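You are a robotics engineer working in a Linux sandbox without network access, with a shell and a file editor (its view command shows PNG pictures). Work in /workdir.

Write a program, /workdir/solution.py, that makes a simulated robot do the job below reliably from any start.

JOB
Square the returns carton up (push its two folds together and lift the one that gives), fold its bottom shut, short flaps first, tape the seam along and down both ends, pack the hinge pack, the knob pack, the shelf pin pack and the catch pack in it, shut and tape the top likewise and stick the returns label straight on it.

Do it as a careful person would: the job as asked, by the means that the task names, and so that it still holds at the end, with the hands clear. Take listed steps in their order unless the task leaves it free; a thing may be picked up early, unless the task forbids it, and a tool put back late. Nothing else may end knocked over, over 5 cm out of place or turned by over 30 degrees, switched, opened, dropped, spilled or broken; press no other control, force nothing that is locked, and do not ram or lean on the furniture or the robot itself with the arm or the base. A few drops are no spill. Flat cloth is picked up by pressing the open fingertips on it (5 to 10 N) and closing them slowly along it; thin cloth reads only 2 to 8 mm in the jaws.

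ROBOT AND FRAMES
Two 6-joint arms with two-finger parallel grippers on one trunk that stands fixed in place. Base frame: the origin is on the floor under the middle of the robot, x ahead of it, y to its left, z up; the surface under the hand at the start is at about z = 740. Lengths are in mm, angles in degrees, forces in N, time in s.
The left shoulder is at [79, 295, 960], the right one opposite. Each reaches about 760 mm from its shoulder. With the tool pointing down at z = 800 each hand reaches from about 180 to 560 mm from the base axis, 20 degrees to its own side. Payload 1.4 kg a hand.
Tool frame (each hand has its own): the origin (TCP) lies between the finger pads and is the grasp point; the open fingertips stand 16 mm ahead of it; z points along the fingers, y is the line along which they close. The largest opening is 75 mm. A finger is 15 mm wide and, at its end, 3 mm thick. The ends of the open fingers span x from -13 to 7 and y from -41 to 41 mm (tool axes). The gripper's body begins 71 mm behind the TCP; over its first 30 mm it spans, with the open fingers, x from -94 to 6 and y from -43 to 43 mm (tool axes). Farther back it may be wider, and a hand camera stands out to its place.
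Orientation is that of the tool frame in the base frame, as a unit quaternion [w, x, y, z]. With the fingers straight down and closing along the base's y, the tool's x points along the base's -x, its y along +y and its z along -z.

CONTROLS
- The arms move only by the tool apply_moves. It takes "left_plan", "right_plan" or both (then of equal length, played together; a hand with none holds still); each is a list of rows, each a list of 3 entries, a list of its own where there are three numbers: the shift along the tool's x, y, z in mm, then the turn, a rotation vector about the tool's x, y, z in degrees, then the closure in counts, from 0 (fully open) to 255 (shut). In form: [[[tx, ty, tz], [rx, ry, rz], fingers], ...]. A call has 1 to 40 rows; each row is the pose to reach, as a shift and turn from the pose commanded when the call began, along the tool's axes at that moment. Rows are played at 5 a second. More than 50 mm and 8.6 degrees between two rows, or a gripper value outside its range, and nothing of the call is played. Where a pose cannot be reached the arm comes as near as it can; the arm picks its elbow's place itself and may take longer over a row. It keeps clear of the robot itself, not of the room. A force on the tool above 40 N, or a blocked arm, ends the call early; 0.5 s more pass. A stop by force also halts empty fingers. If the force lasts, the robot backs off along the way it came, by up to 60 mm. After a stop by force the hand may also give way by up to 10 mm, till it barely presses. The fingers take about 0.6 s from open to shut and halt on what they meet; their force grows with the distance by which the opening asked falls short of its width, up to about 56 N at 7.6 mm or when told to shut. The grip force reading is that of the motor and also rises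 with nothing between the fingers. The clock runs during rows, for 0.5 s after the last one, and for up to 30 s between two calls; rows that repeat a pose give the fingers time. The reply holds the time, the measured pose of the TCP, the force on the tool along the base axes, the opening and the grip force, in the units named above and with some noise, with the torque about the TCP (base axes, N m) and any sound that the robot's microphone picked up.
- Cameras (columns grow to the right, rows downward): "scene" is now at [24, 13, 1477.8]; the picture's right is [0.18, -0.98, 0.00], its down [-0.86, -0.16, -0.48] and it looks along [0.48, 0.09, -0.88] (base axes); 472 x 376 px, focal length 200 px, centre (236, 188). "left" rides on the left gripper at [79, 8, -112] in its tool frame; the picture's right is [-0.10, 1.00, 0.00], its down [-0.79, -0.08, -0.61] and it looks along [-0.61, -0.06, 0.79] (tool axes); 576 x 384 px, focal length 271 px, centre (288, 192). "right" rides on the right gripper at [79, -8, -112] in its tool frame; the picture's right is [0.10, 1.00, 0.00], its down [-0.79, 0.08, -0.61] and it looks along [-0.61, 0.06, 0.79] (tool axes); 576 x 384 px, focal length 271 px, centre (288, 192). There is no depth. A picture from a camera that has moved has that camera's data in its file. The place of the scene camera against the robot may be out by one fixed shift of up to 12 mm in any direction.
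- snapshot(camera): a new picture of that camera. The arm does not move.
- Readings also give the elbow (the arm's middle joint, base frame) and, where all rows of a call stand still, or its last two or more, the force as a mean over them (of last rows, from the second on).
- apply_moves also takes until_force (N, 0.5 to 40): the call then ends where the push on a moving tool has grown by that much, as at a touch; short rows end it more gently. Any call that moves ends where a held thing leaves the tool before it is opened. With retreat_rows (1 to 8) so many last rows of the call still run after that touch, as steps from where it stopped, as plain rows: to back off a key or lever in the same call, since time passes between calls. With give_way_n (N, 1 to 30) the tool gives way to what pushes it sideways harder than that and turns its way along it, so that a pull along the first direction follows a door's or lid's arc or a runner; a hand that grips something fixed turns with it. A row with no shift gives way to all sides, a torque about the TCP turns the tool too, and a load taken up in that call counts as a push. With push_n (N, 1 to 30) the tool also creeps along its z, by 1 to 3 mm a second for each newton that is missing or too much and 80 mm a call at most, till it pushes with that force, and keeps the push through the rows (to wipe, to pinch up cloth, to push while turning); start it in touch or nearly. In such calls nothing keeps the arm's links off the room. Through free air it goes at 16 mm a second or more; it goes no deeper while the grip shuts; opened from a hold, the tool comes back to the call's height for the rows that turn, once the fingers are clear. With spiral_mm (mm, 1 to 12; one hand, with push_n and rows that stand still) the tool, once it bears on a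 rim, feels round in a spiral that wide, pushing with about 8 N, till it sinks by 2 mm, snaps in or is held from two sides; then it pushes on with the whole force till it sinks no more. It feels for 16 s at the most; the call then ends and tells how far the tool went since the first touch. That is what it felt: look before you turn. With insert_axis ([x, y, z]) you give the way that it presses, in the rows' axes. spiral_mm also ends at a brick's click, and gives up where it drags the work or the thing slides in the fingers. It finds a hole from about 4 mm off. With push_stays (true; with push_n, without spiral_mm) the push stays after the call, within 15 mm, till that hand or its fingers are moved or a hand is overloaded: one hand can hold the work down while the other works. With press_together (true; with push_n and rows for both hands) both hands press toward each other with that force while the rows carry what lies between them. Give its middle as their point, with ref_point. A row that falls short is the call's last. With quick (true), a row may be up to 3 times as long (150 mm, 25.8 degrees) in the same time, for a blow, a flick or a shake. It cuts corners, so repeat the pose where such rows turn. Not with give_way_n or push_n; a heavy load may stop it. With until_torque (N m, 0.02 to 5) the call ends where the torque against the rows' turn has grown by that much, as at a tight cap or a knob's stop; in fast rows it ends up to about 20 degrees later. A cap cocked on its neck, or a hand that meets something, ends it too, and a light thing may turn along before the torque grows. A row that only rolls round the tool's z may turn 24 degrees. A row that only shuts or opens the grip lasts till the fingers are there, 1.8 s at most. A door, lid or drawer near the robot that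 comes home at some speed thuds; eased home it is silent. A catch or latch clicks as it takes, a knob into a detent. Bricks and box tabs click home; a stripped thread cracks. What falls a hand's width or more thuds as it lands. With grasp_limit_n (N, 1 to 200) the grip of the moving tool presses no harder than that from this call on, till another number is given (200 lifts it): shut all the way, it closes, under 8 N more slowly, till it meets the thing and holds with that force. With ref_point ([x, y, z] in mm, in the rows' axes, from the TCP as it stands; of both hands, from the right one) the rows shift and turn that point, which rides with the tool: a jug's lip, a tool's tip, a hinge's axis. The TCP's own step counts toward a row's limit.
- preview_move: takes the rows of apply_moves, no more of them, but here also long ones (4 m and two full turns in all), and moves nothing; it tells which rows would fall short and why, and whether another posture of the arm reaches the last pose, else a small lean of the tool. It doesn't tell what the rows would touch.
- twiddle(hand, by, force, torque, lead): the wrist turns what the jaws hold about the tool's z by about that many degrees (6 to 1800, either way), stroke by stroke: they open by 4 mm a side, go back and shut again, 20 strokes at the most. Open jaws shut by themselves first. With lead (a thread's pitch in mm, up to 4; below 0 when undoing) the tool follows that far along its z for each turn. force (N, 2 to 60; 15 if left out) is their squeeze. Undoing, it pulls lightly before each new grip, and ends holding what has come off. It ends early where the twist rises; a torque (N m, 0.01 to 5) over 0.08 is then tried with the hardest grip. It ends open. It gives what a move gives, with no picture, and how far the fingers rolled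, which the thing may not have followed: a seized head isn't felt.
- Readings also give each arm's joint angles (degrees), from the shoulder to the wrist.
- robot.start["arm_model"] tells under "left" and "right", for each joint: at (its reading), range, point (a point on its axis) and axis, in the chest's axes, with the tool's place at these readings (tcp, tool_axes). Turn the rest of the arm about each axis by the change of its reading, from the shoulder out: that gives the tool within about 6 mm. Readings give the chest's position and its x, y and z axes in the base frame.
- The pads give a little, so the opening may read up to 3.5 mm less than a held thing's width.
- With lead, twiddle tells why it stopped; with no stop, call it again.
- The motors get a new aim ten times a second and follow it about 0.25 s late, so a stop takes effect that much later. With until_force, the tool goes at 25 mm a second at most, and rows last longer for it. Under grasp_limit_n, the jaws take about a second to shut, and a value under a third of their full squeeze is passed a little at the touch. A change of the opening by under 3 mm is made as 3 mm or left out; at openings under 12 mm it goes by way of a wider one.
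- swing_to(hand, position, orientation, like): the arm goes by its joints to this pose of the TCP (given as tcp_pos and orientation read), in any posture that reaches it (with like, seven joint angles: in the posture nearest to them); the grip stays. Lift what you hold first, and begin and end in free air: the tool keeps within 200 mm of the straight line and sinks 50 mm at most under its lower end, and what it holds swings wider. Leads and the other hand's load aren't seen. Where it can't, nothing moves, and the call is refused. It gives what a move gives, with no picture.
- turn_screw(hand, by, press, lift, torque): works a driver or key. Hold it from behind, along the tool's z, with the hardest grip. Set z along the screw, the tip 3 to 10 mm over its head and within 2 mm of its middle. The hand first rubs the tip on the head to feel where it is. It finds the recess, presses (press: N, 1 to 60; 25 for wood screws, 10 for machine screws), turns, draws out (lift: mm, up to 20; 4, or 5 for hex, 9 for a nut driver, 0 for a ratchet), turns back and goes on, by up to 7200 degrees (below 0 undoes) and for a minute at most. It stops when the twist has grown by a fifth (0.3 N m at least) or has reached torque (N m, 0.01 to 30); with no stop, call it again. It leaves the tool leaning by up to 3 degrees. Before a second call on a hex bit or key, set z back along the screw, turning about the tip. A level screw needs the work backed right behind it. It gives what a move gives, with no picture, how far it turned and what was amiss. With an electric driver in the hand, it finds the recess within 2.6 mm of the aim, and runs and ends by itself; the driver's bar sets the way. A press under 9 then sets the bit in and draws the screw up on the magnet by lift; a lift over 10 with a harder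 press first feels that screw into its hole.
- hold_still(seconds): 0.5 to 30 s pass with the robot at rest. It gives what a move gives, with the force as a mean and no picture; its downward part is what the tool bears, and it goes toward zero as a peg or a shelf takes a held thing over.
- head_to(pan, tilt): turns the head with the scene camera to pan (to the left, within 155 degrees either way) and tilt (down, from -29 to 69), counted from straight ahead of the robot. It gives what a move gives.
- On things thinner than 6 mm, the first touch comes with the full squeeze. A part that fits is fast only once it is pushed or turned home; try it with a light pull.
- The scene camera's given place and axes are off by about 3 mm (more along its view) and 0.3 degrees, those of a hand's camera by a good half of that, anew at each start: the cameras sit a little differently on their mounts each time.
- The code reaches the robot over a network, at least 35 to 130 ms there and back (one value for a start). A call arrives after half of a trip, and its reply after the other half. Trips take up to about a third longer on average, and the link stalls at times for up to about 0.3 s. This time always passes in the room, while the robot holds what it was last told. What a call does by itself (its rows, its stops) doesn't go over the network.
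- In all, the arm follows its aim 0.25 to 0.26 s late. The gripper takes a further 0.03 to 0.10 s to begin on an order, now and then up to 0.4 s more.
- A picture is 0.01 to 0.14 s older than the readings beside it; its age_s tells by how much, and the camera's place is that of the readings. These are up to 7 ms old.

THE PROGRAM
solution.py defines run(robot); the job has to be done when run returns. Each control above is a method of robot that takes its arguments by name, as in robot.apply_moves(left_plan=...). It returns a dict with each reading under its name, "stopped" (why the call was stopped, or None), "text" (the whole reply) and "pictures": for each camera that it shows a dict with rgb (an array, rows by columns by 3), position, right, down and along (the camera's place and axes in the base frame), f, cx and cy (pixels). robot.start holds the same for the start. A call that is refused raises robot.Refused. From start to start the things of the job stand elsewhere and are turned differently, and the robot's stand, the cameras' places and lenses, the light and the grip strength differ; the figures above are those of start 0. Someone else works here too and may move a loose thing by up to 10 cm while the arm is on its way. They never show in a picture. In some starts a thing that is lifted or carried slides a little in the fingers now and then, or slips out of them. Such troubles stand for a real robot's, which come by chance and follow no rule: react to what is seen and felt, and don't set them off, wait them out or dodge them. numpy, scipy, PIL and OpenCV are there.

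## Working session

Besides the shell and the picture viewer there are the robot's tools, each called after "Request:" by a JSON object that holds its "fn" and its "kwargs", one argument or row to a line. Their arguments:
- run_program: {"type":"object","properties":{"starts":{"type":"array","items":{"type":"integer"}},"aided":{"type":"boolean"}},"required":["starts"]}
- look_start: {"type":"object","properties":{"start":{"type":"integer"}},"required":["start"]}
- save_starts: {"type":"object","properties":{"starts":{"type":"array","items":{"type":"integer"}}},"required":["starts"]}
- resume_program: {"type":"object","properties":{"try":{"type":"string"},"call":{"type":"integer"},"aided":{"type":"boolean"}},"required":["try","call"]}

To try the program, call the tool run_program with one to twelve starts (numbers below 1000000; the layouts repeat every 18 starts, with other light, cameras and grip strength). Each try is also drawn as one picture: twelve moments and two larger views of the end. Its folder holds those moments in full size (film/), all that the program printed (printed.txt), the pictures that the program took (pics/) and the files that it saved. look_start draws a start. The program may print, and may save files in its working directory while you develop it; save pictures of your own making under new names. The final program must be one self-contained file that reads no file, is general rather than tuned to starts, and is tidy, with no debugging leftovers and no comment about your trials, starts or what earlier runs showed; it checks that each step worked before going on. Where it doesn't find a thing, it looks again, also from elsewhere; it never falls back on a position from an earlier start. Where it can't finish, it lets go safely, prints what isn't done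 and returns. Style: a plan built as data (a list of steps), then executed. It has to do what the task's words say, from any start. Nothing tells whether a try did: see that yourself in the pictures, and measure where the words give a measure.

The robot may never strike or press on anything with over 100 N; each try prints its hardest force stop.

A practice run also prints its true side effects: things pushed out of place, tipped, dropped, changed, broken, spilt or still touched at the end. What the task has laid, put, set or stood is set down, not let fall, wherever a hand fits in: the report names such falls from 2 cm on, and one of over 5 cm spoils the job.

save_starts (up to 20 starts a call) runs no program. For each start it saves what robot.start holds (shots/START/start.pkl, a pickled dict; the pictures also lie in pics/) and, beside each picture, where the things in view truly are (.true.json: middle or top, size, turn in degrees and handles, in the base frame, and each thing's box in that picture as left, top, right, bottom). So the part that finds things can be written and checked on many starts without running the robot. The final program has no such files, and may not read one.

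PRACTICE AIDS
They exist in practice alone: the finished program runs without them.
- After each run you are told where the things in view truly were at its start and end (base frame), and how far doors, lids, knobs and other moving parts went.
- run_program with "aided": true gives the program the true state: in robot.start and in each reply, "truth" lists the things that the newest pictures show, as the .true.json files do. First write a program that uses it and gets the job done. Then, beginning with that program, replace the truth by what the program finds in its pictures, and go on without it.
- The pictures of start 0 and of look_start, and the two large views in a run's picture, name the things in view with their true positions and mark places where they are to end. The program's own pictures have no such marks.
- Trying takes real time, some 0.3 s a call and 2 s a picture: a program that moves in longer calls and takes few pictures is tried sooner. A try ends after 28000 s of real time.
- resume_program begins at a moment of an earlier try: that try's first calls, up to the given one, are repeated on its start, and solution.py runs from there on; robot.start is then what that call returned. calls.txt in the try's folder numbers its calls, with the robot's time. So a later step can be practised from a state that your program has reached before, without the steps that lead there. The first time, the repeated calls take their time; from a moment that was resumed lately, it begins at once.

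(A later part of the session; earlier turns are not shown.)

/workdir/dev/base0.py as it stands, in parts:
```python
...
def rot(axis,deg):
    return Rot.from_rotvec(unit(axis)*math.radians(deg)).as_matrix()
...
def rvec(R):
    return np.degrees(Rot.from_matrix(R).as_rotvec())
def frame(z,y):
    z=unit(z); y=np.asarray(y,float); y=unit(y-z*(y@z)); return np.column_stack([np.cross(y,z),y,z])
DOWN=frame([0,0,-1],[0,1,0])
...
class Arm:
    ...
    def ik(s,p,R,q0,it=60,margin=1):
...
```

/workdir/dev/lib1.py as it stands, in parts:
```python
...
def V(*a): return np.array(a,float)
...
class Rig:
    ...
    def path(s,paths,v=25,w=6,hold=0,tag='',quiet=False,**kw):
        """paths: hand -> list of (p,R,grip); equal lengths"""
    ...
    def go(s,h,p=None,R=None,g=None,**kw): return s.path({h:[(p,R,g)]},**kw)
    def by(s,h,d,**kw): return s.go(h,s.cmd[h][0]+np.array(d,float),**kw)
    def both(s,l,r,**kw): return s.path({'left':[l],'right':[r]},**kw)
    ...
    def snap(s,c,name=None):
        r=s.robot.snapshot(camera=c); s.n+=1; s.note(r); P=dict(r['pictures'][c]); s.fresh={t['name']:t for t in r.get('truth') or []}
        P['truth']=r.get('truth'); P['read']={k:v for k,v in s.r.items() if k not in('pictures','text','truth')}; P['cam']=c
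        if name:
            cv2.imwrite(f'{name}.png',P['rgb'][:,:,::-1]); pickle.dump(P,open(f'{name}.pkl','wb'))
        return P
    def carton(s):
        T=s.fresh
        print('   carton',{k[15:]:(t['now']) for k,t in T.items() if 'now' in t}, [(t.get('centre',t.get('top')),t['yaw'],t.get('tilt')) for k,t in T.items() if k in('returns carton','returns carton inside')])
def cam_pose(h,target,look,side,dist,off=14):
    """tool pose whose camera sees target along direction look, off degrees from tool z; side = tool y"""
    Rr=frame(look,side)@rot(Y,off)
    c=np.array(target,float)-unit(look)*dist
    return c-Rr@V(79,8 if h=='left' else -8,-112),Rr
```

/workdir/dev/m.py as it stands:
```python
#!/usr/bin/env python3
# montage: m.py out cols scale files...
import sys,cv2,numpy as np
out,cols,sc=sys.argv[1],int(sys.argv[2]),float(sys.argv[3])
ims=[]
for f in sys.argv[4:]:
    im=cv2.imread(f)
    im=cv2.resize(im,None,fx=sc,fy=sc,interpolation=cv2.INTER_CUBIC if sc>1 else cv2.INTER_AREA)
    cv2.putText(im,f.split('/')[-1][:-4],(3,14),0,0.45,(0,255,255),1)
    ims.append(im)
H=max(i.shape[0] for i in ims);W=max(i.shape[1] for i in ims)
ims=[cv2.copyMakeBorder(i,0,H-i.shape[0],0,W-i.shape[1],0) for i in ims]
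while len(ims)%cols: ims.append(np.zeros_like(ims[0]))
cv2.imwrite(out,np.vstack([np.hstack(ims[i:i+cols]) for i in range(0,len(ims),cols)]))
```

Request:
{"fn": "run_program", "kwargs": {
  "starts": [16],
  "aided": true
}}

```text
start 16: the program ran to its end; ended at 28 s after 22 calls; force stops 0; side effects: none; picture: runs/004_start16/film.png
truly, at the start (base frame, mm): returns carton middle [315.0, -151.0, 742.0], turned -85.0 degrees; hinge pack middle [273.0, 34.0, 760.0], turned -104.0 degrees; returns carton inside top [268.0, -155.0, 823.0], turned -85.0 degrees; knob pack middle [232.0, 146.0, 759.0], turned 123.0 degrees; shelf pin pack middle [317.0, 260.0, 755.0], turned 162.0 degrees; catch pack middle [385.0, 91.0, 757.0], turned -91.0 degrees; returns label middle [479.0, 83.0, 815.0], turned -97.0 degrees; returns carton back wall middle [329.0, -310.0, 751.0], turned to 178.0 degrees (shut 90.0, open 0.0); returns carton left wall middle [313.0, -121.0, 748.0], turned to 2.0 degrees (shut 90.0, open 0.0); label feeder middle [505.0, 79.0, 777.0], turned -97.0 degrees; returns carton back top flap middle [422.0, -302.0, 751.0], turned to 0.0 degrees (shut 90.0, open 0.0); returns carton front top flap middle [409.0, -143.0, 742.0], turned to 0.0 degrees (shut 90.0, open 0.0); returns carton left top flap middle [403.0, -113.0, 748.0], turned to 0.0 degrees (shut 90.0, open 0.0); returns carton back bottom flap middle [235.0, -318.0, 751.0], turned to 0.0 degrees (shut 90.0, open 0.0); returns carton front bottom flap middle [222.0, -159.0, 742.0], turned to 0.0 degrees (shut 90.0, open 0.0); returns carton left bottom flap middle [223.0, -128.0, 748.0], turned to 0.0 degrees (shut 90.0, open 0.0)
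truly, at the end (base frame, mm): returns carton middle [315.0, -151.0, 742.0], turned -85.0 degrees; hinge pack middle [273.0, 34.0, 760.0], turned -104.0 degrees; returns carton inside top [268.0, -155.0, 823.0], turned -85.0 degrees; knob pack middle [232.0, 146.0, 759.0], turned 123.0 degrees; shelf pin pack middle [317.0, 260.0, 755.0], turned 162.0 degrees; catch pack middle [385.0, 91.0, 757.0], turned -91.0 degrees; returns label middle [479.0, 83.0, 815.0], turned -97.0 degrees; carton leaflet middle [725.0, -199.0, 873.0], turned -96.0 degrees; returns carton back top flap middle [422.0, -302.0, 751.0], turned to 0.0 degrees (shut 90.0, open 0.0); returns carton front top flap middle [409.0, -143.0, 742.0], turned to 0.0 degrees (shut 90.0, open 0.0); returns carton left top flap middle [403.0, -113.0, 748.0], turned to 0.0 degrees (shut 90.0, open 0.0); label feeder middle [505.0, 79.0, 777.0], turned -97.0 degrees; returns carton back wall middle [329.0, -310.0, 751.0], turned to 178.0 degrees (shut 90.0, open 0.0); returns carton left wall middle [313.0, -121.0, 748.0], turned to 2.0 degrees (shut 90.0, open 0.0); red tape gun middle [437.0, -568.0, 769.0], turned -11.0 degrees
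truly, parts that move: returns carton back wall turns from 90 (shut) to 0 (open) degrees: 178 at the start, 178 to 178 on the way, 178 at the end; returns carton left wall turns from 90 (shut) to 0 (open) degrees: 2 at the start, 2 to 2 on the way, 2 at the end; returns carton back top flap turns from 90 (shut) to 0 (open) degrees: 0 at the start, 0 to 0 on the way, 0 at the end; returns carton front top flap turns from 90 (shut) to 0 (open) degrees: 0 at the start, 0 to 0 on the way, 0 at the end; returns carton left top flap turns from 90 (shut) to 0 (open) degrees: 0 at the start, 0 to 0 on the way, 0 at the end; returns carton back bottom flap turns from 90 (shut) to 0 (open) degrees: 0 at the start, 0 to 0 on the way, 0 at the end; returns carton front bottom flap turns from 90 (shut) to 0 (open) degrees: 0 at the start, 0 to 0 on the way, 0 at the end; returns carton left bottom flap turns from 90 (shut) to 0 (open) degrees: 0 at the start, 0 to 0 on the way, 0 at the end
0, 125.0, 58.0], 'yaw': -11.0, 'tilt': 0, 'foot_top_z': [740.0, 798.0], 'handles': [[342.0, -566.0, 769.0]]}, {'name': 'carton leaflet', 'centre': [725.0, -199.0, 873.0], 'size': [420.0, 193.0, 265.0], 'yaw': -96.0, 'tilt': 0, 'foot_top_z': [740.0, 1005.0]}]
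5 [ 552.  -596.9  874.6] [ -30.7   68.2   23.7   79.    78.6 -117. ] 61.35695375487084
6 [ 449.6 -562.   882.2] [-29.   68.5  23.   81.4  96.8 -28.5] 100.12641683533572
[12] 19s  r p=[ 396.7 -303.9  931.9] lag=[-3.3 -3.9  1.9] [-0.6 -0.5 -0.3] F=[-3.9  0.5 -0.9] T=[-0.04, 0.0, -0.02] gap=75.0 gf=0.0 q=[ 0 24 86 69 91  0] 
0 [ 483.7 -191.  1033.8] [ 17.7   8.1  91.5  38.4 102.1  13. ] 0.04185575747108463
[13] 21s  r p=[ 468.3 -190.  1032.9] lag=[-15.4   1.   -0.9] [0.2 2.1 2.3] F=[3.1 1.7 2.1] T=[-0.01, 0.03, 0.01] gap=75.0 gf=0.0 q=[ 18   6  93  41 100  12] 
[{'name': 'carton leaflet', 'centre': [725.0, -199.0, 873.0], 'size': [420.0, 193.0, 265.0], 'yaw': -96.0, 'tilt': 0, 'foot_top_z': [740.0, 1005.0]}]
1 [ 649.7 -242.   881.1] [ 6.4 51.1 59.5 30.5 94.   5. ] 0.02825886275024266
[15] 24s  r p=[ 644.9 -240.4  884.6] lag=[-4.8  1.6  3.5] [ 0.3 -0.6  0.1] F=[-4.3 -0.6 -0.6] T=[0.0, -0.03, -0.05] gap=75.0 gf=0.1 q=[ 6 49 63 29 94  5] 
[{'name': 'carton leaflet', 'centre': [725.0, -199.0, 873.0], 'size': [420.0, 193.0, 265.0], 'yaw': -96.0, 'tilt': 0, 'foot_top_z': [740.0, 1005.0]}, {'name': 'red tape gun', 'centre': [437.0, -568.0, 769.0], 'size': [307.0, 125.0, 58.0], 'yaw': -11.0, 'tilt': 0, 'foot_top_z': [740.0, 798.0], 'handles': [[342.0, -566.0, 769.0]]}]
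2 [ 653.7 -122.   925.8] [ 19.2  57.   40.3  40.9 103.1  14.2] 0.002523186494164599
[17] 26s  r p=[ 645.2 -116.4  933.5] lag=[-8.5  5.6  7.7] [ 1.  -0.5  2. ] F=[-5.3 -1.4 -0.8] T=[0.02, -0.06, 0.05] gap=75.0 gf=0.0 q=[ 20  53  47  37 101  14] 
[{'name': 'carton leaflet', 'centre': [725.0, -199.0, 873.0], 'size': [420.0, 193.0, 265.0], 'yaw': -96.0, 'tilt': 0, 'foot_top_z': [740.0, 1005.0]}]
3 [ 663.7 -242.   995.8] [ 6.3 56.5 25.2 55.1 94.4  4.6] 0.008951237523600922
[19] 28s  r p=[ 658.2 -240.2 1001.1] lag=[-5.5  1.8  5.3] [ 0.6 -0.9 -0.1] F=[-7.  -0.3 -2.5] T=[-0.01, -0.04, -0.04] gap=75.0 gf=0.0 q=[ 6 51 35 50 94  5] 
[{'name': 'carton leaflet', 'centre': [725.0, -199.0, 873.0], 'size': [420.0, 193.0, 265.0], 'yaw': -96.0, 'tilt': 0, 'foot_top_z': [740.0, 1005.0]}, {'name': 'red tape gun', 'centre': [437.0, -568.0, 769.0], 'size': [307.0, 125.0, 58.0], 'yaw': -11.0, 'tilt': 0, 'foot_top_z': [740.0, 798.0], 'handles': [[342.0, -566.0, 769.0]]}]
```

```bash
cd /workdir/runs/004_start16; ls; head -22 printed.txt | cut -c1-420; /workdir/dev/m.py /workdir/v/b.png 2 1.4 l0.png l1.png l2.png l3.png
```

```text
calls.txt
film
film.png
g3.pkl
g3.png
g4.pkl
g4.png
l0.pkl
l0.png
l1.pkl
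l1.png
l2.pkl
l2.png
l3.pkl
l3.png
pics
printed.txt
solution.py
[1] 2s  l p=[ 251.3  298.3 1000. ] lag=[ 1.3 -1.7  0. ] [ 0.2 -0.5  1.1] F=[ 1.1 -0.2  1.6] T=[0.01, -0.06, 0.01] gap=75.0 gf=0.1 q=[  0  -8 108  80  90   1] 
[1] 2s  r p=[ 332.  -419.2  980. ] lag=[2.  0.8 0. ] [-0.3 -0.3 -1.1] F=[-3.   1.  -2.2] T=[0.0, -0.02, -0.07] gap=75.0 gf=0.0 q=[-21  14  89  77  90 -20] 
{'name': 'red tape gun', 'centre': [437.0, -568.0, 769.0], 'size': [307.0, 125.0, 58.0], 'yaw': -11.0, 'tilt': 0, 'foot_top_z': [740.0, 798.0], 'handles': [[342.0, -566.0, 769.0]]}
{'stopped': None, 'text': 'every row is in reach', 'every row is in reach': '', 'truth': [{'name': 'returns carton', 'centre': [315.0, -151.0, 742.0], 'size': [220.0, 106.0, 4.0], 'yaw': -85.0, 'tilt': 0, 'foot_top_z': [740.0, 743.0]}, {'name': 'hinge pack', 'centre': [273.0, 34.0, 760.0], 'size': [85.0, 52.0, 40.0], 'yaw': -104.0, 'tilt': 0, 'foot_top_z': [740.0, 780.0]}, {'name': 'returns carton inside', 'top': [26
{'stopped': None, 'text': 'right hand would fall short: row 1 (row 1: joint 4 at its end (1 is at the shoulder); short by 799.0 mm and 0.0 degrees; no clear posture reaches the last pose from here)', 'right hand would fall short': 'row 1 (row 1: joint 4 at its end (1 is at the shoulder); short by 799.0 mm and 0.0 degrees; no clear posture reaches the last pose from here)', 'truth': [{'name': 'returns carton', 'centre
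0 [ 499.6 -560.   972.2] [-26.4  67.6   8.6  87.   96.3 -26.3] 104.25890981739224
1 [ 587.  -585.2  852.4] [-25.6  77.3  12.7  79.   93.7 -25.2] 78.33414266035764
2 [ 567.5 -595.2  857.5] [-28.6  70.8  23.   69.7 105.6  42.6] 32.77778215760319
3 [ 568.  -563.6  849.7] [-19.2  66.7  36.1  58.9 131.9  63.7] 0.019131511455520542
[5] 9s  r p=[ 559.3 -557.7  844.4] lag=[-8.7  5.9 -5.3] [1.7 2.  1.4] F=[ 7.7 -2.  -1. ] T=[0.02, 0.03, 0.04] gap=75.0 gf=0.0 q=[-19  65  41  58 131  62] 
[{'name': 'red tape gun', 'centre': [437.0, -568.0, 769.0], 'size': [307.0, 125.0, 58.0], 'yaw': -11.0, 'tilt': 0, 'foot_top_z': [740.0, 798.0], 'handles': [[342.0, -566.0, 769.0]]}, {'name': 'carton leaflet', 'centre': [725.0, -199.0, 873.0], 'size': [420.0, 193.0, 265.0], 'yaw': -96.0, 'tilt': 0, 'foot_top_z': [740.0, 1005.0]}]
4 [ 488.  -474.9  861.4] [ -8.7  38.9  88.   41.3 143.3  75.3] 0.05761049694907337
[9] 14s  r p=[ 481.7 -471.5  861.4] lag=[-6.3  3.4 -0. ] [1.3 1.2 1.4] F=[0.3 0.3 2.6] T=[0.08, 0.03, 0.01] gap=75.0 gf=0.0 q=[ -9  37  90  41 142  73] 
[{'name': 'red tape gun', 'centre': [437.0, -568.0, 769.0], 'size': [307.0, 125.0, 58.0], 'yaw': -11.0, 'tilt': 0, 'foot_top_z': [740.0, 798.0], 'handles': [[342.0, -566.0, 769.0]]}, {'name': 'carton leaflet', 'centre': [725.0, -199.0, 873.0], 'size': [420.0, 193.0, 265.0], 'yaw': -96.0, 'tilt': 0, 'foot_top_z': [740.0, 1005.0]}]
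5 [ 552.  -596.9  874.6] [ -30.7   68.2   23.7   79.    78.6 -117. ] 61.35695375487084
6 [ 449.6 -562.   882.2] [-29.   68.5  23.   81.4  96.8 -28.5] 100.12641683533572
[12] 19s  r p=[ 396.7 -303.9  931.9] lag=[-3.3 -3.9  1.9] [-0.6 -0.5 -0.3] F=[-3.9  0.5 -0.9] T=[-0.04, 0.0, -0.02] gap=75.0 gf=0.0 q=[ 0 24 86 69 91  0] 
0 [ 483.7 -191.  1033.8] [ 17.7   8.1  91.5  38.4 102.1  13. ] 0.04185575747108463
[13] 21s  r p=[ 468.3 -190.  1032.9] lag=[-15.4   1.   -0.9] [0.2 2.1 2.3] F=[3.1 1.7 2.1] T=[-0.01, 0.03, 0.01] gap=75.0 gf=0.0 q=[ 18   6  93  41 100  12] 
[{'name': 'carton leaflet', 'centre': [725.0, -199.0, 873.0], 'size': [420.0, 193.0, 265.0], 'yaw': -96.0, 'tilt': 0, 'foot_top_z': [740.0, 1005.0]}]
1 [ 649.7 -242.   881.1] [ 6.4 51.1 59.5 30.5 94.   5. ] 0.02825886275024266
[15] 24s  r p=[ 644.9 -240.4  884.6] lag=[-4.8  1.6  3.5] [ 0.3 -0.6  0.1] F=[-4.3 -0.6 -0.6] T=[0.0, -0.03, -0.05] gap=75.0 gf=0.1 q=[ 6 49 63 29 94  5] 
```

```bash
cd /workdir/runs/004_start16; python3 -c "
import cv2,numpy as np
a=cv2.resize(cv2.imread('g3.png')[:260,80:500],None,fx=2,fy=2,interpolation=cv2.INTER_CUBIC)
b=cv2.resize(cv2.imread('g4.png')[:260,80:500],None,fx=2,fy=2,interpolation=cv2.INTER_CUBIC)
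c=cv2.resize(cv2.imread('l0.png')[::-1,::-1][124:,80:500],None,fx=2,fy=2,interpolation=cv2.INTER_CUBIC)
d=cv2.resize(cv2.imread('l1.png')[::-1,::-1][124:,80:500],None,fx=2,fy=2,interpolation=cv2.INTER_CUBIC)
cv2.imwrite('/workdir/v/a.png',np.vstack([np.hstack([a,b]),np.hstack([c,d])]))
"
```

```text
(no output)
```

View /workdir/v/a.png

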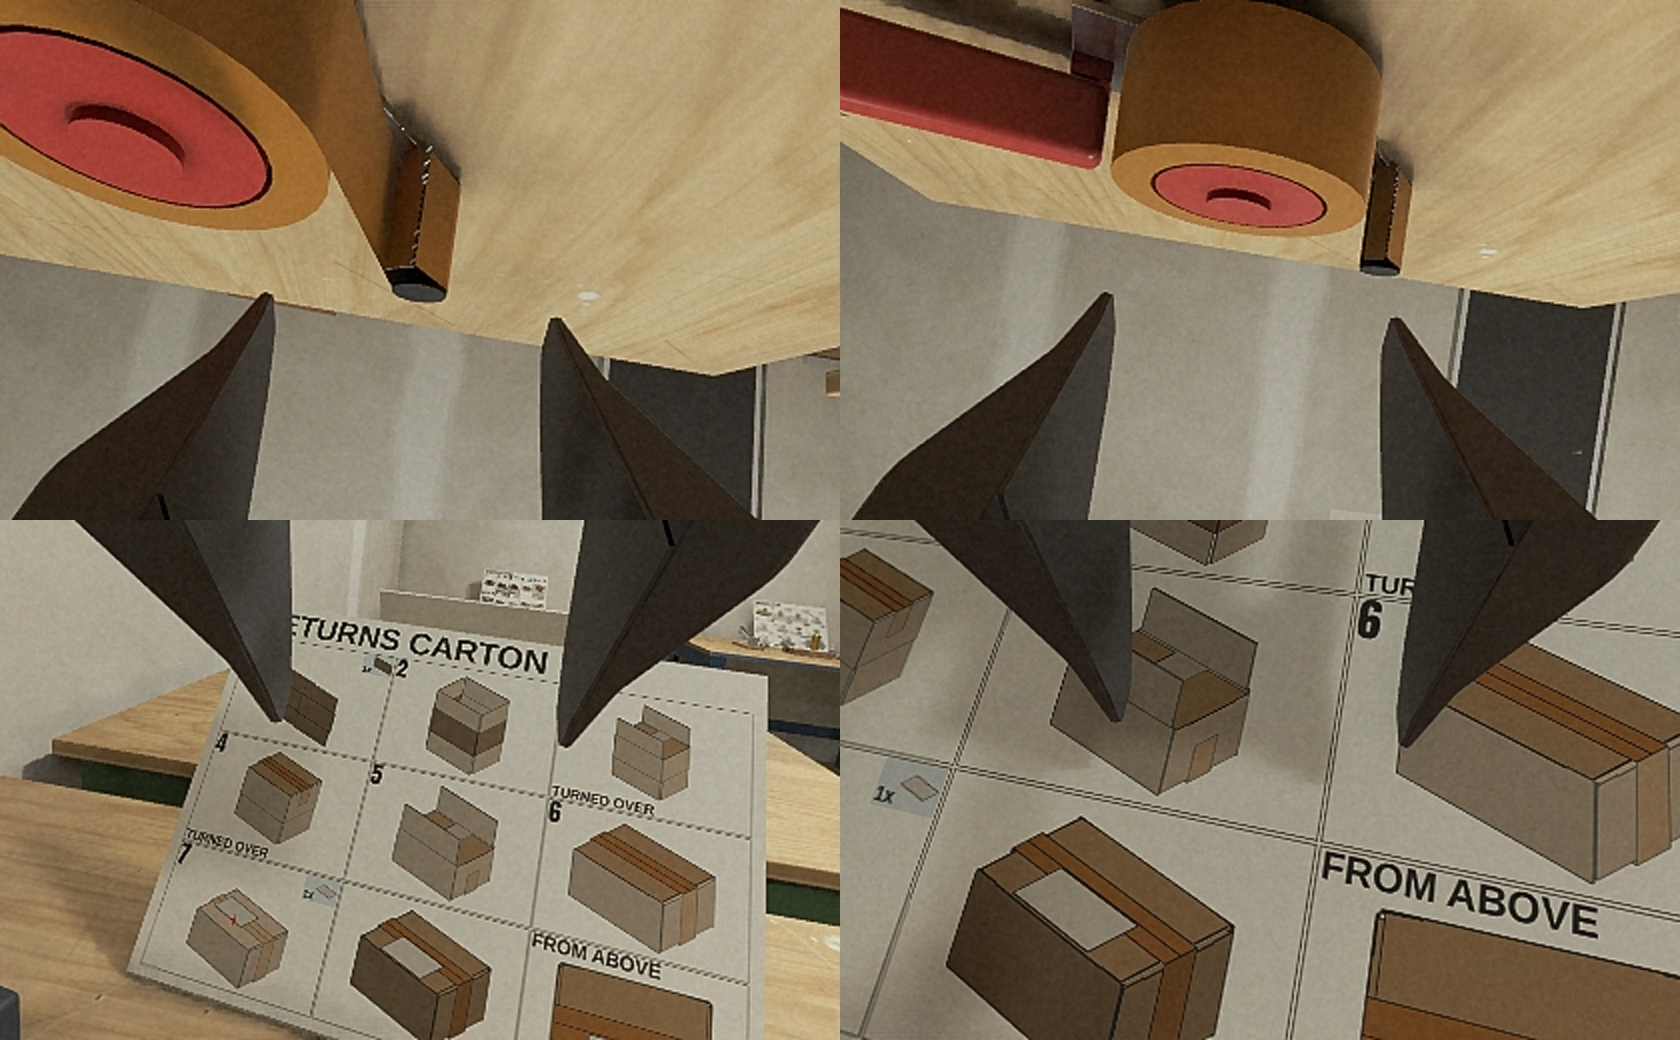

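```bash
cd /workdir/dev && cat > /workdir/solution.py <<'EOF'
import sys; sys.path.insert(0,'/workdir/dev')
from lib1 import *
def run(robot):
    g=Rig(robot)
    c=g.truth['returns carton']; C=V(*c['centre']); C[2]=740; a=math.radians(c['yaw']); u=V(math.cos(a),math.sin(a),0); v=np.cross(Z,u)
    A=C-u*110; Cc=C+u*270
    Rl=rot(v,30)@frame(-Z,-u)
    if (Rl[:,2]@u)<0: Rl=rot(v,-30)@frame(-Z,-u)
    Rr=frame(-Z,v)
    def tip(p,R): return p-R[:,2]*16
    g.both((tip(A-u*18+Z*150,Rl),Rl,255),(tip(Cc+u*25+Z*150,Rr),Rr,0))
    g.snap('scene','a0')
    g.both((tip(A-u*18+Z*25,Rl),Rl,255),(tip(Cc+u*25+Z*25,Rr),Rr,0),hold=2)
    g.snap('right','r0');g.snap('left','l0')
    for h in('left','right'):
        g.by(h,-Z*45,v=3,until_force=6,tag='touch')
        g.by(h,Z*2,hold=2)
    g.snap('right','r1');g.snap('left','l1')
    g.by('left',u*15,v=3)
    for i in range(5):
        g.by('right',-u*6,v=3,hold=2); g.snap('scene'); g.carton()
    g.snap('right','r2');g.snap('left','l2')
    p0=g.cmd['right'][0].copy()
    for th in (4,8,15,25,35,50,65,80,90):
        t=math.radians(th)
        g.go('right',p0+160*((math.cos(t)-1)*u+math.sin(t)*Z)-u*3-Z*min(th,25)*.5,v=6,hold=2); g.snap('scene',f'b{th}'); g.carton()
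    g.snap('right','r3');g.snap('left','l3')
    g.by('right',u*60,v=6); g.snap('scene','c0'); g.carton()
    robot.hold_still(seconds=5); g.snap('scene','c1'); g.carton()
EOF
```

```text
(no output)
```

Request:
{"fn": "run_program", "kwargs": {
  "starts": [5],
  "aided": true
}}

```text
start 5: the program ran to its end; ended at 53 s after 48 calls; force stops 0; side effects: returns right is still touched; returns left is still touched; picture: runs/005_start5/film.png
truly, at the start (base frame, mm): returns carton middle [393.0, -97.0, 742.0], turned -90.0 degrees; hinge pack middle [292.0, 218.0, 760.0], turned 31.0 degrees; returns carton inside top [346.0, -97.0, 823.0], turned -90.0 degrees; knob pack middle [344.0, 339.0, 759.0], turned 170.0 degrees; shelf pin pack middle [500.0, 291.0, 755.0], turned 85.0 degrees; catch pack middle [422.0, 123.0, 757.0], turned 173.0 degrees; returns label middle [558.0, 144.0, 815.0], turned -94.0 degrees; returns carton left bottom flap middle [304.0, -67.0, 748.0], turned to 0.0 degrees (shut 90.0, open 0.0); returns carton front bottom flap middle [300.0, -97.0, 742.0], turned to 0.0 degrees (shut 90.0, open 0.0); returns carton left wall middle [394.0, -67.0, 748.0], turned to 2.0 degrees (shut 90.0, open 0.0); returns carton back bottom flap middle [299.0, -257.0, 751.0], turned to 0.0 degrees (shut 90.0, open 0.0); returns carton back wall middle [393.0, -257.0, 751.0], turned to 178.0 degrees (shut 90.0, open 0.0); returns carton left top flap middle [483.0, -67.0, 748.0], turned to 0.0 degrees (shut 90.0, open 0.0); returns carton front top flap middle [487.0, -97.0, 742.0], turned to 0.0 degrees (shut 90.0, open 0.0); returns carton back top flap middle [487.0, -257.0, 751.0], turned to 0.0 degrees (shut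 90.0, open 0.0); label feeder middle [583.0, 142.0, 777.0], turned -94.0 degrees
truly, at the end (base frame, mm): returns carton middle [396.0, -90.0, 743.0], turned -90.0 degrees; hinge pack middle [292.0, 218.0, 760.0], turned 31.0 degrees; knob pack middle [344.0, 339.0, 759.0], turned 170.0 degrees; shelf pin pack middle [500.0, 291.0, 755.0], turned 85.0 degrees; catch pack middle [422.0, 123.0, 757.0], turned 173.0 degrees; returns label middle [558.0, 144.0, 815.0], turned -94.0 degrees; returns carton left wall middle [397.0, -2.0, 822.0], turned to 72.8 degrees (shut 90.0, open 0.0); returns carton right wall middle [398.0, -226.0, 820.0], turned to 72.8 degrees (shut 90.0, open 0.0); returns carton left bottom flap middle [307.0, -2.0, 823.0], turned to 0.0 degrees (shut 90.0, open 0.0); returns carton back wall middle [399.0, -138.0, 899.0], turned to 107.2 degrees (shut 90.0, open 0.0); returns carton left top flap middle [487.0, -3.0, 820.0], turned to 1.4 degrees (shut 90.0, open 0.0); returns carton right bottom flap middle [308.0, -226.0, 822.0], turned to -0.0 degrees (shut 90.0, open 0.0); returns carton right top flap middle [488.0, -225.0, 819.0], turned to -0.0 degrees (shut 90.0, open 0.0); returns carton back bottom flap middle [305.0, -138.0, 901.0], turned to 0.0 degrees (shut 90.0, open 0.0); returns carton front bottom flap middle [303.0, -90.0, 744.0], turned to 0.0 degrees (shut 90.0, open 0.0); returns carton back top flap middle [493.0, -137.0, 898.0], turned to 0.0 degrees (shut 90.0, open 0.0)
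truly, parts that move: returns carton left bottom flap turns from 90 (shut) to 0 (open) degrees: 0 at the start, 0 to 0 on the way, 0 at the end; returns carton front bottom flap turns from 90 (shut) to 0 (open) degrees: 0 at the start, 0 to 0 on the way, 0 at the end; returns carton left wall turns from 90 (shut) to 0 (open) degrees: 2 at the start, 2 to 93.9 on the way, 72.8 at the end; returns carton back bottom flap turns from 90 (shut) to 0 (open) degrees: 0 at the start, 0 to 0 on the way, 0 at the end; returns carton back wall turns from 90 (shut) to 0 (open) degrees: 178 at the start, 86.1 to 178 on the way, 107.2 at the end; returns carton left top flap turns from 90 (shut) to 0 (open) degrees: 0 at the start, 0 to 7.4 on the way, 1.4 at the end; returns carton front top flap turns from 90 (shut) to 0 (open) degrees: 0 at the start, 0 to 0 on the way, 0 at the end; returns carton back top flap turns from 90 (shut) to 0 (open) degrees: 0 at the start, 0 to 0 on the way, 0 at the end
ttom flap': 0.0, 'left top flap': 0.0, 'back bottom flap': 0.0, 'front bottom flap': 0.0, 'back top flap': 0.0} [([396.0, -91.0, 764.0], -88.0, 12), ([348.0, -76.0, 844.0], -88.0, None)]
[35] 37s  r p=[ 398.8 -339.7  868.8] lag=[  5.8 -41.2  -3.7] [-12.2  -1.1   0.3] F=[ -0.2 -16.4   3. ] T=[-0.18, -0.03, 0.17] gap=75.0 gf=0.0 q=[ -9  19 108  51 101  80] 
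   carton {'left wall': 2.0, 'back wall': 178.0, 'left bottom flap': 0.0, 'left top flap': 0.0, 'front bottom flap': 0.0, 'back bottom flap': 0.0, 'back top flap': 0.0} [([396.0, -85.0, 773.0], -88.0, 17), ([349.0, -63.0, 852.0], -88.0, None)]
[37] 39s  r p=[ 396.5 -285.5  893.3] lag=[  3.5 -22.2  -1.6] [-7.2 -0.8  0.6] F=[-0.4 -8.5  8.7] T=[-0.17, -0.31, 0.22] gap=75.0 gf=0.1 q=[ -2  16 105  58  96  86] 
   carton {'left wall': 59.1, 'left bottom flap': 0.0, 'back wall': 120.9, 'left top flap': 0.0, 'right bottom flap': -0.0, 'back bottom flap': 0.0, 'front bottom flap': 0.0, 'back top flap': 0.0} [([397.0, -89.0, 742.0], -89.0, 0)]
[39] 42s  r p=[ 395.7 -225.7  913.9] lag=[ 2.7 -2.2  6.4] [-0.5 -1.   0.7] F=[-2.6 -3.7 15.4] T=[-0.05, -0.5, 0.06] gap=74.7 gf=0.2 q=[  5  15 102  61  90  93] 
   carton {'left wall': 84.6, 'left bottom flap': 0.0, 'back wall': 95.4, 'left top flap': 0.0, 'right bottom flap': -0.0, 'back bottom flap': 0.0, 'front bottom flap': 0.0, 'back top flap': 0.0} [([397.0, -90.0, 743.0], -89.0, 1)]
[41] 44s  r p=[ 397.6 -198.7  915. ] lag=[ 4.6 -3.   5.1] [-0.9 -1.7  1. ] F=[-1.5 -4.8 11.6] T=[0.0, -0.47, 0.12] gap=75.0 gf=0.1 q=[ 10  16 101  61  90  98] 
   carton {'left wall': 93.9, 'left bottom flap': 0.0, 'back wall': 86.1, 'left top flap': 7.4, 'right bottom flap': -0.0, 'back bottom flap': 0.0, 'front bottom flap': 0.0, 'back top flap': 0.0} [([398.0, -90.0, 744.0], -89.0, 1)]
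[45] 47s  r p=[ 396.2 -256.1  910. ] lag=[ 3.2 -0.4  0.1] [-0.6 -0.6 -0.7] F=[-0.3 -0.9  0.8] T=[0.02, -0.12, 0.01] gap=75.0 gf=0.0 q=[  0  16 103  61  89  90] 
   carton {'left wall': 72.8, 'right wall': 72.8, 'left bottom flap': 0.0, 'back wall': 107.2, 'left top flap': 1.4, 'right bottom flap': -0.0, 'right top flap': -0.0, 'back bottom flap': 0.0, 'front bottom flap': 0.0, 'back top flap': 0.0} [([396.0, -90.0, 743.0], -90.0, 1)]
   carton {'left wall': 72.8, 'right wall': 72.8, 'left bottom flap': 0.0, 'back wall': 107.2, 'left top flap': 1.4, 'right bottom flap': -0.0, 'right top flap': -0.0, 'back bottom flap': 0.0, 'front bottom flap': 0.0, 'back top flap': 0.0} [([396.0, -90.0, 743.0], -90.0, 1)]
```

```bash
cd /workdir/runs/005_start5; python3 - <<'EOF'
import re
for l in open('printed.txt').read().split('\n')[:42]:
    if 'carton' in l: l=re.sub(r", '[a-z ]*flap': -?0.0",'',l)
    print(l[:190])
EOF
/workdir/dev/m.py /workdir/v/a.png 3 1.1 a0.png b25.png b50.png b65.png b90.png c1.png r1.png l1.png r3.png
```

```text
[1] 4s  l p=[391.2  41.6 902.6] lag=[-1.8  2.6 -1.3] [ 0.8 -0.1 -0.4] F=[-4.2  1.5 -0.8] T=[0.02, 0.0, 0.01] gap=0.0 gf=39.5 q=[25 31 88 48 64 28] 
[1] 4s  r p=[ 391.1 -390.4  907.2] lag=[-1.9  1.6  1.2] [-0.1  0.4  1. ] F=[-3.6  1.3 -0.2] T=[-0.01, 0.03, 0.01] gap=75.0 gf=0.1 q=[-22  21  96  63  90  67] 
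[3] 6s  l p=[394.5  40.6 779.2] lag=[1.5 1.6 0.3] [ 0.5 -0.2 -0.2] F=[0.  0.4 1.7] T=[0.05, 0.0, -0.01] gap=0.0 gf=39.5 q=[25 44 98 24 64 28] 
[3] 6s  r p=[ 392.6 -392.9  784.2] lag=[-0.4 -0.9  3.2] [-0.1  0.4  0.5] F=[-0.5  0.6  1.7] T=[-0.02, 0.03, 0.03] gap=75.0 gf=0.0 q=[-22  33 109  38  90  67] 
[6] 10s touch l p=[392.5  39.3 754.1] lag=[-0.5  0.3 20.2] [-0.3  0.2 -0.4] F=[0.4 2.4 2.5] T=[-0.06, -0.04, 0.0] gap=0.0 gf=39.0 q=[25 47 99 20 63 28] stopped in row 12 (left hand): the for
    TEXT ["stopped in row 12 (left hand): the force on the tool changed by as much as was asked; the commanded pose now lies on the row's line, as far along as the tool got"]
[7] 11s  l p=[392.5  39.2 754.4] lag=[ 0.  -0.1 -1.7] [-0.  -0.2  0.2] F=[ 0.3 -0.2 -1.4] T=[-0.05, -0.01, -0.03] gap=0.0 gf=39.3 q=[25 47 99 20 63 28] 
[8] 14s touch r p=[ 393.  -388.7  760.4] lag=[ 0.   3.3 24.4] [1.1 0.2 0.9] F=[ 1.9 -0.1 -1.4] T=[0.01, -0.05, -0.02] gap=75.0 gf=0.0 q=[-22  37 110  34  89  67] stopped in row 11 (right han
    TEXT ["stopped in row 11 (right hand): the force on the tool changed by as much as was asked; the commanded pose now lies on the row's line, as far along as the tool got"]
[9] 15s  r p=[ 392.2 -388.9  762. ] lag=[-0.8 -0.2 -0.4] [-0.1  0.1 -0.1] F=[ 2.5 -0.8 -2.3] T=[0.03, -0.06, 0.01] gap=75.0 gf=0.1 q=[-22  36 110  34  89  67] 
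[12] 17s  l p=[391.1  24.5 755.7] lag=[-1.4  0.2 -0.4] [-0.5 -0.3 -0.6] F=[-3.   2.2  0.7] T=[-0.05, -0.04, -0.02] gap=0.0 gf=39.1 q=[27 48 98 20 63 30] 
[13] 18s  r p=[ 391.4 -383.2  762. ] lag=[-1.6 -0.5 -0.4] [0.1 0.2 0.4] F=[ 1.6 -1.5 -1.4] T=[0.05, -0.03, 0.04] gap=75.0 gf=0.1 q=[-21  36 111  34  89  67] 
   carton {'left wall': 2.0, 'back wall': 178.0} [([393.0, -97.0, 742.0], -90.0, 0), ([346.0, -97.0, 823.0], -90.0, None)]
[15] 20s  r p=[ 391.3 -376.1  761.9] lag=[-1.7  0.6 -0.5] [0.1 0.6 0.2] F=[ 3.4 -1.2 -2.2] T=[0.06, 0.0, 0.04] gap=75.0 gf=0.1 q=[-20  36 111  34  89  68] 
   carton {'left wall': 2.0, 'back wall': 178.0} [([393.0, -97.0, 742.0], -90.0, 0), ([346.0, -97.0, 823.0], -90.0, None)]
[17] 21s  r p=[ 390.2 -373.4  761.7] lag=[-2.8 -2.7 -0.7] [-0.7  0.6  0.1] F=[ 1.8 -2.7  0.3] T=[-0.01, -0.03, -0.02] gap=75.0 gf=0.1 q=[-20  35 112  34  90  70] 
   carton {'left wall': 2.0, 'back wall': 178.0} [([393.0, -97.0, 742.0], -90.0, 0), ([346.0, -97.0, 824.0], -90.0, None)]
[19] 23s  r p=[ 391.9 -371.1  761.2] lag=[-1.1 -6.4 -1.2] [-1.7  0.4 -0.4] F=[ 1.5 -3.8  1.4] T=[0.02, -0.05, -0.1] gap=75.0 gf=0.1 q=[-19  35 113  33  91  71] 
   carton {'left wall': 2.0, 'back wall': 178.0} [([393.0, -96.0, 742.0], -90.0, 0), ([346.0, -96.0, 823.0], -90.0, None)]
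[21] 25s  r p=[ 393.4 -369.6  761.1] lag=[  0.4 -10.9  -1.3] [-2.9  0.3 -0.7] F=[ 1.5 -6.2  0.2] T=[0.02, 0.0, -0.14] gap=75.0 gf=0.1 q=[-18  35 113  32  92  72] 
   carton {'left wall': 2.0, 'back wall': 178.0} [([394.0, -96.0, 742.0], -89.0, 0), ([347.0, -96.0, 823.0], -89.0, None)]
[25] 27s  r p=[ 396.2 -367.8  770.5] lag=[  3.2 -12.5  -1.1] [-3.2 -0.7 -0.9] F=[ 3.3 -5.4 -2. ] T=[0.0, 0.03, -0.14] gap=75.0 gf=0.1 q=[-18  33 113  33  92  72] 
   carton {'left wall': 2.0, 'back wall': 178.0} [([395.0, -95.0, 745.0], -89.0, 2), ([348.0, -94.0, 826.0], -89.0, None)]
[27] 28s  r p=[ 397.2 -367.2  777.6] lag=[  4.2 -13.1  -3.1] [-3.2 -0.7 -0.7] F=[-0.3 -3.7 -2.5] T=[0.0, -0.11, -0.08] gap=75.0 gf=0.1 q=[-17  32 113  34  92  72] 
   carton {'left wall': 2.0, 'back wall': 178.0} [([395.0, -95.0, 747.0], -89.0, 3), ([348.0, -92.0, 828.0], -89.0, None)]
[29] 30s  r p=[ 397.4 -365.1  793.9] lag=[  4.4 -14.9  -2.4] [-3.9 -0.7 -0.7] F=[ 0.4 -5.3 -2.2] T=[-0.03, -0.04, -0.08] gap=75.0 gf=0.0 q=[-17  29 112  37  92  73] 
   carton {'left wall': 2.0, 'back wall': 178.0} [([395.0, -94.0, 751.0], -89.0, 5), ([348.0, -88.0, 833.0], -89.0, None)]
[31] 32s  r p=[ 398.4 -361.2  813.1] lag=[  5.4 -20.5  -4.4] [-5.7 -0.7 -0.5] F=[ 0.1 -7.8 -1. ] T=[-0.05, -0.01, 0.0] gap=75.0 gf=0.0 q=[-15  26 111  41  94  74] 
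   carton {'left wall': 2.0, 'back wall': 178.0} [([395.0, -93.0, 757.0], -88.0, 8), ([348.0, -83.0, 838.0], -88.0, None)]
[33] 34s  r p=[ 399.5 -354.5  836.9] lag=[  6.5 -27.7  -4.8] [-7.9 -1.2  0.1] F=[  0.6 -11.1  -0.5] T=[-0.04, -0.05, 0.15] gap=75.0 gf=0.0 q=[-13  23 110  45  96  76] 
   carton {'left wall': 2.0, 'back wall': 178.0} [([396.0, -91.0, 764.0], -88.0, 12), ([348.0, -76.0, 844.0], -88.0, None)]
[35] 37s  r p=[ 398.8 -339.7  868.8] lag=[  5.8 -41.2  -3.7] [-12.2  -1.1   0.3] F=[ -0.2 -16.4   3. ] T=[-0.18, -0.03, 0.17] gap=75.0 gf=0.0 q=[ -9  19 108  51 101  80] 
   carton {'left wall': 2.0, 'back wall': 178.0} [([396.0, -85.0, 773.0], -88.0, 17), ([349.0, -63.0, 852.0], -88.0, None)]
[37] 39s  r p=[ 396.5 -285.5  893.3] lag=[  3.5 -22.2  -1.6] [-7.2 -0.8  0.6] F=[-0.4 -8.5  8.7] T=[-0.17, -0.31, 0.22] gap=75.0 gf=0.1 q=[ -2  16 105  58  96  86] 
   carton {'left wall': 59.1, 'back wall': 120.9} [([397.0, -89.0, 742.0], -89.0, 0)]
[39] 42s  r p=[ 395.7 -225.7  913.9] lag=[ 2.7 -2.2  6.4] [-0.5 -1.   0.7] F=[-2.6 -3.7 15.4] T=[-0.05, -0.5, 0.06] gap=74.7 gf=0.2 q=[  5  15 102  61  90  93] 
   carton {'left wall': 84.6, 'back wall': 95.4} [([397.0, -90.0, 743.0], -89.0, 1)]
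[41] 44s  r p=[ 397.6 -198.7  915. ] lag=[ 4.6 -3.   5.1] [-0.9 -1.7  1. ] F=[-1.5 -4.8 11.6] T=[0.0, -0.47, 0.12] gap=75.0 gf=0.1 q=[ 10  16 101  61  90  98] 
   carton {'left wall': 93.9, 'back wall': 86.1, 'left top flap': 7.4} [([398.0, -90.0, 744.0], -89.0, 1)]
[45] 47s  r p=[ 396.2 -256.1  910. ] lag=[ 3.2 -0.4  0.1] [-0.6 -0.6 -0.7] F=[-0.3 -0.9  0.8] T=[0.02, -0.12, 0.01] gap=75.0 gf=0.0 q=[  0  16 103  61  89  90] 
   carton {'left wall': 72.8, 'right wall': 72.8, 'back wall': 107.2, 'left top flap': 1.4} [([396.0, -90.0, 743.0], -90.0, 1)]
   carton {'left wall': 72.8, 'right wall': 72.8, 'back wall': 107.2, 'left top flap': 1.4} [([396.0, -90.0, 743.0], -90.0, 1)]
```

View /workdir/v/a.png

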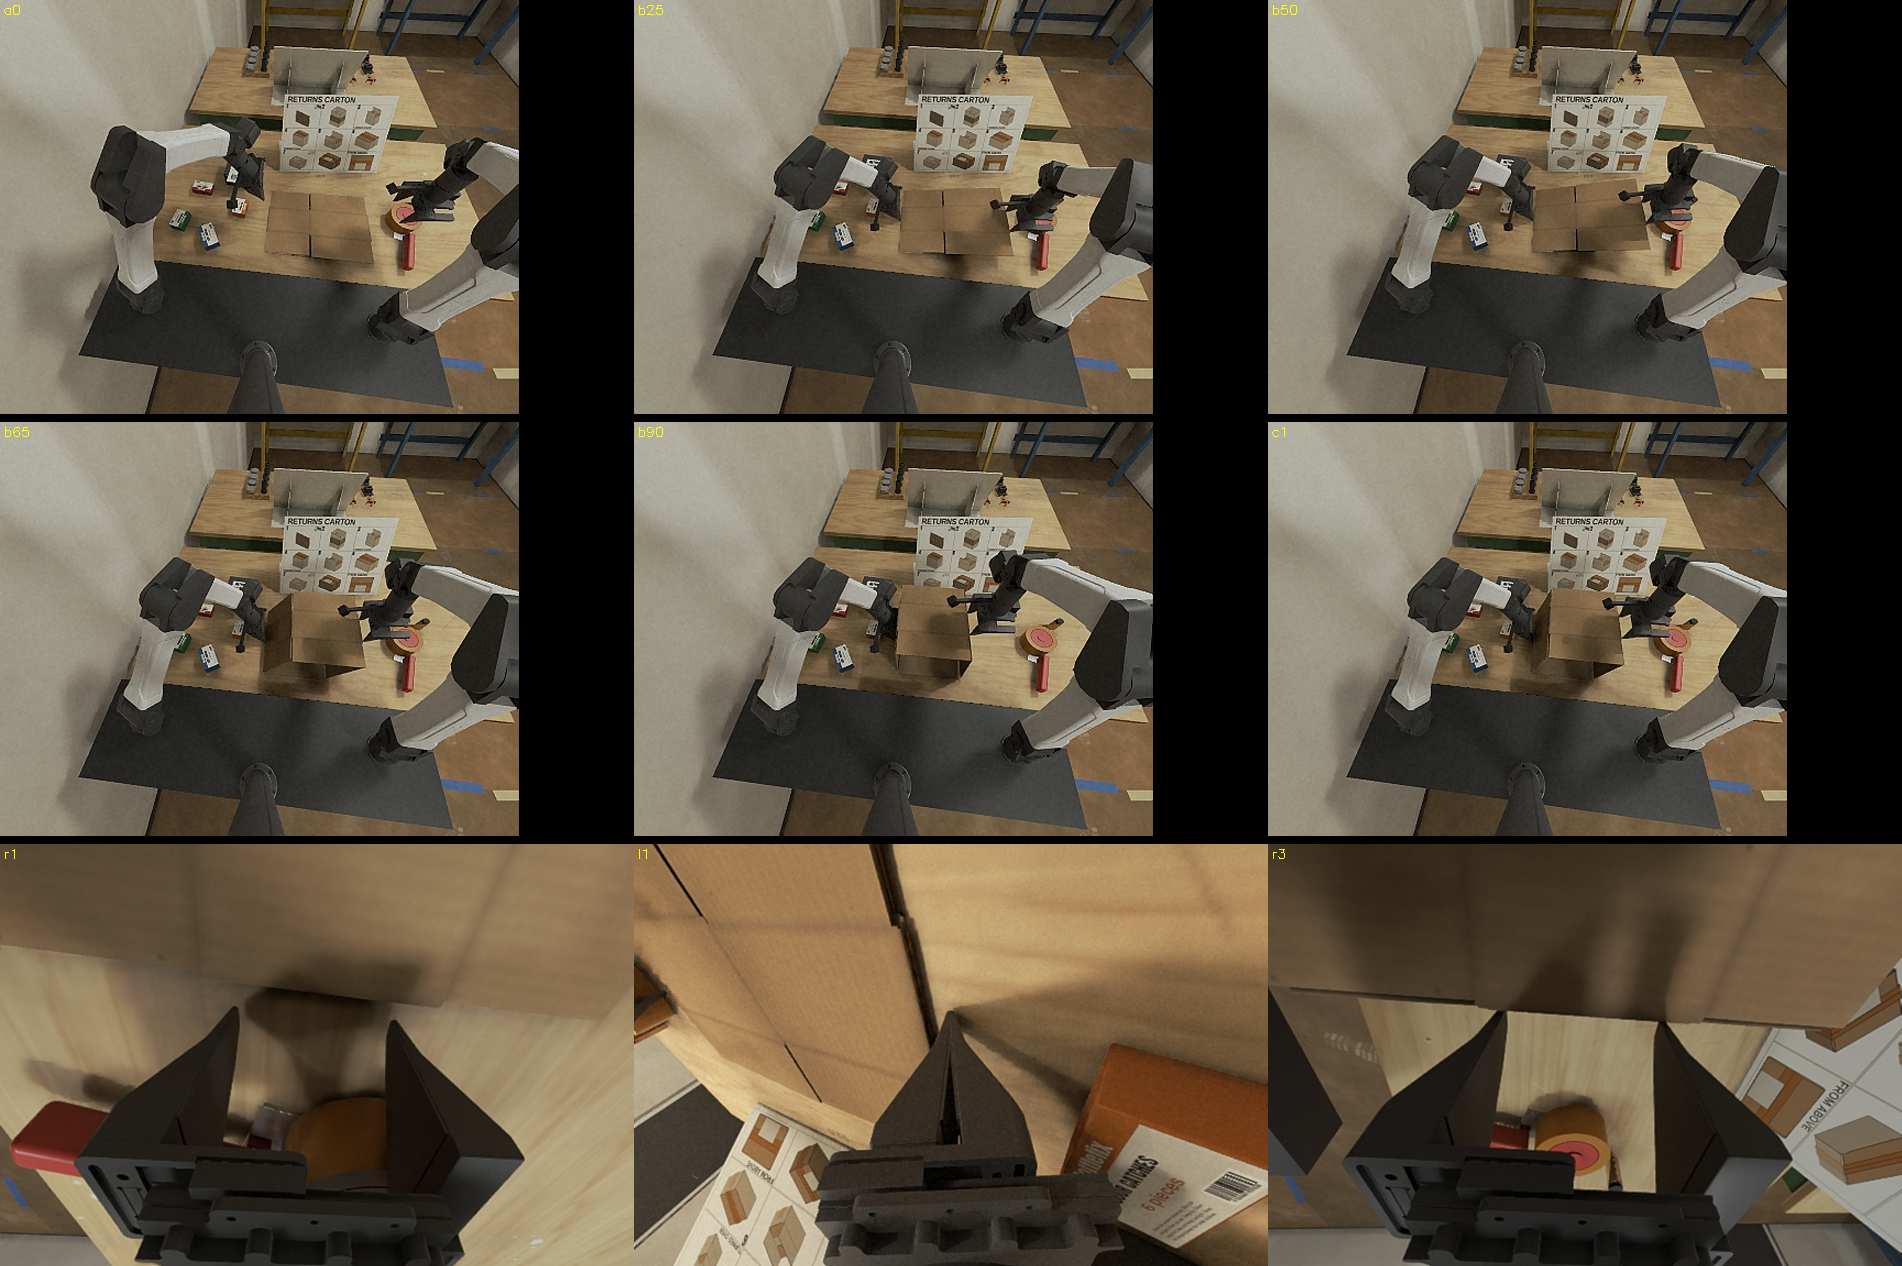

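```bash
cd /workdir/dev && cat > /workdir/solution.py <<'EOF'
import sys; sys.path.insert(0,'/workdir/dev')
from lib1 import *
def run(robot):
    g=Rig(robot); rng=np.random.default_rng(1)
    g.both(([250,330,1000],DOWN),([300,-420,980],DOWN),quiet=True)
    g.snap('scene','s0'); print(g.truth.get('red tape gun'))
    for h,o in(('left','right'),('right','left')):
        n=0
        while n<26:
            t=V(rng.uniform(380,520),rng.uniform(40,200) if h=='left' else rng.uniform(-60,120),740)
            if h=='right' and n>=16: t=V(*g.truth['red tape gun']['centre'])+V(rng.uniform(-30,80),rng.uniform(-30,80),-30)
            az=rng.uniform(-180,180); el=rng.uniform(45,88); yaw=rng.uniform(-110,110)
            look=rot(Z,az)@V(math.cos(math.radians(el)),0,-math.sin(math.radians(el)))
            p,R=cam_pose(h,t,look,rot(Z,yaw)@Y,rng.uniform(270,380),off=18)
            q,e=g.arm[h].ik(p,R,g.q(h),margin=6)
            if e>1 or p[2]<890 or p[0]>520 or p[0]<250 or R[2,0]<-.35 or (p-R[:,2]*240)[0]>520 or np.linalg.norm(rvec(R.T@g.cmd[h][1]))>100: continue
            p0,R0=g.cmd[h]; qq=g.q(h); ok=True
            for k in (.25,.5,.75):
                qq,e=g.arm[h].ik(p0+(p-p0)*k,R0@Rot.from_rotvec(np.radians(rvec(R0.T@R))*k).as_matrix(),qq,margin=4); ok&=e<1
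            if not ok: continue
            g.go(h,p,R,hold=4,v=40,w=8,quiet=True); g.snap(h,f'{h}{n:02d}'); n+=1
        g.go(h,[250,330,1000] if h=='left' else [300,-420,980],DOWN,quiet=True)
    print('ok')
EOF
```

```text
(no output)
```

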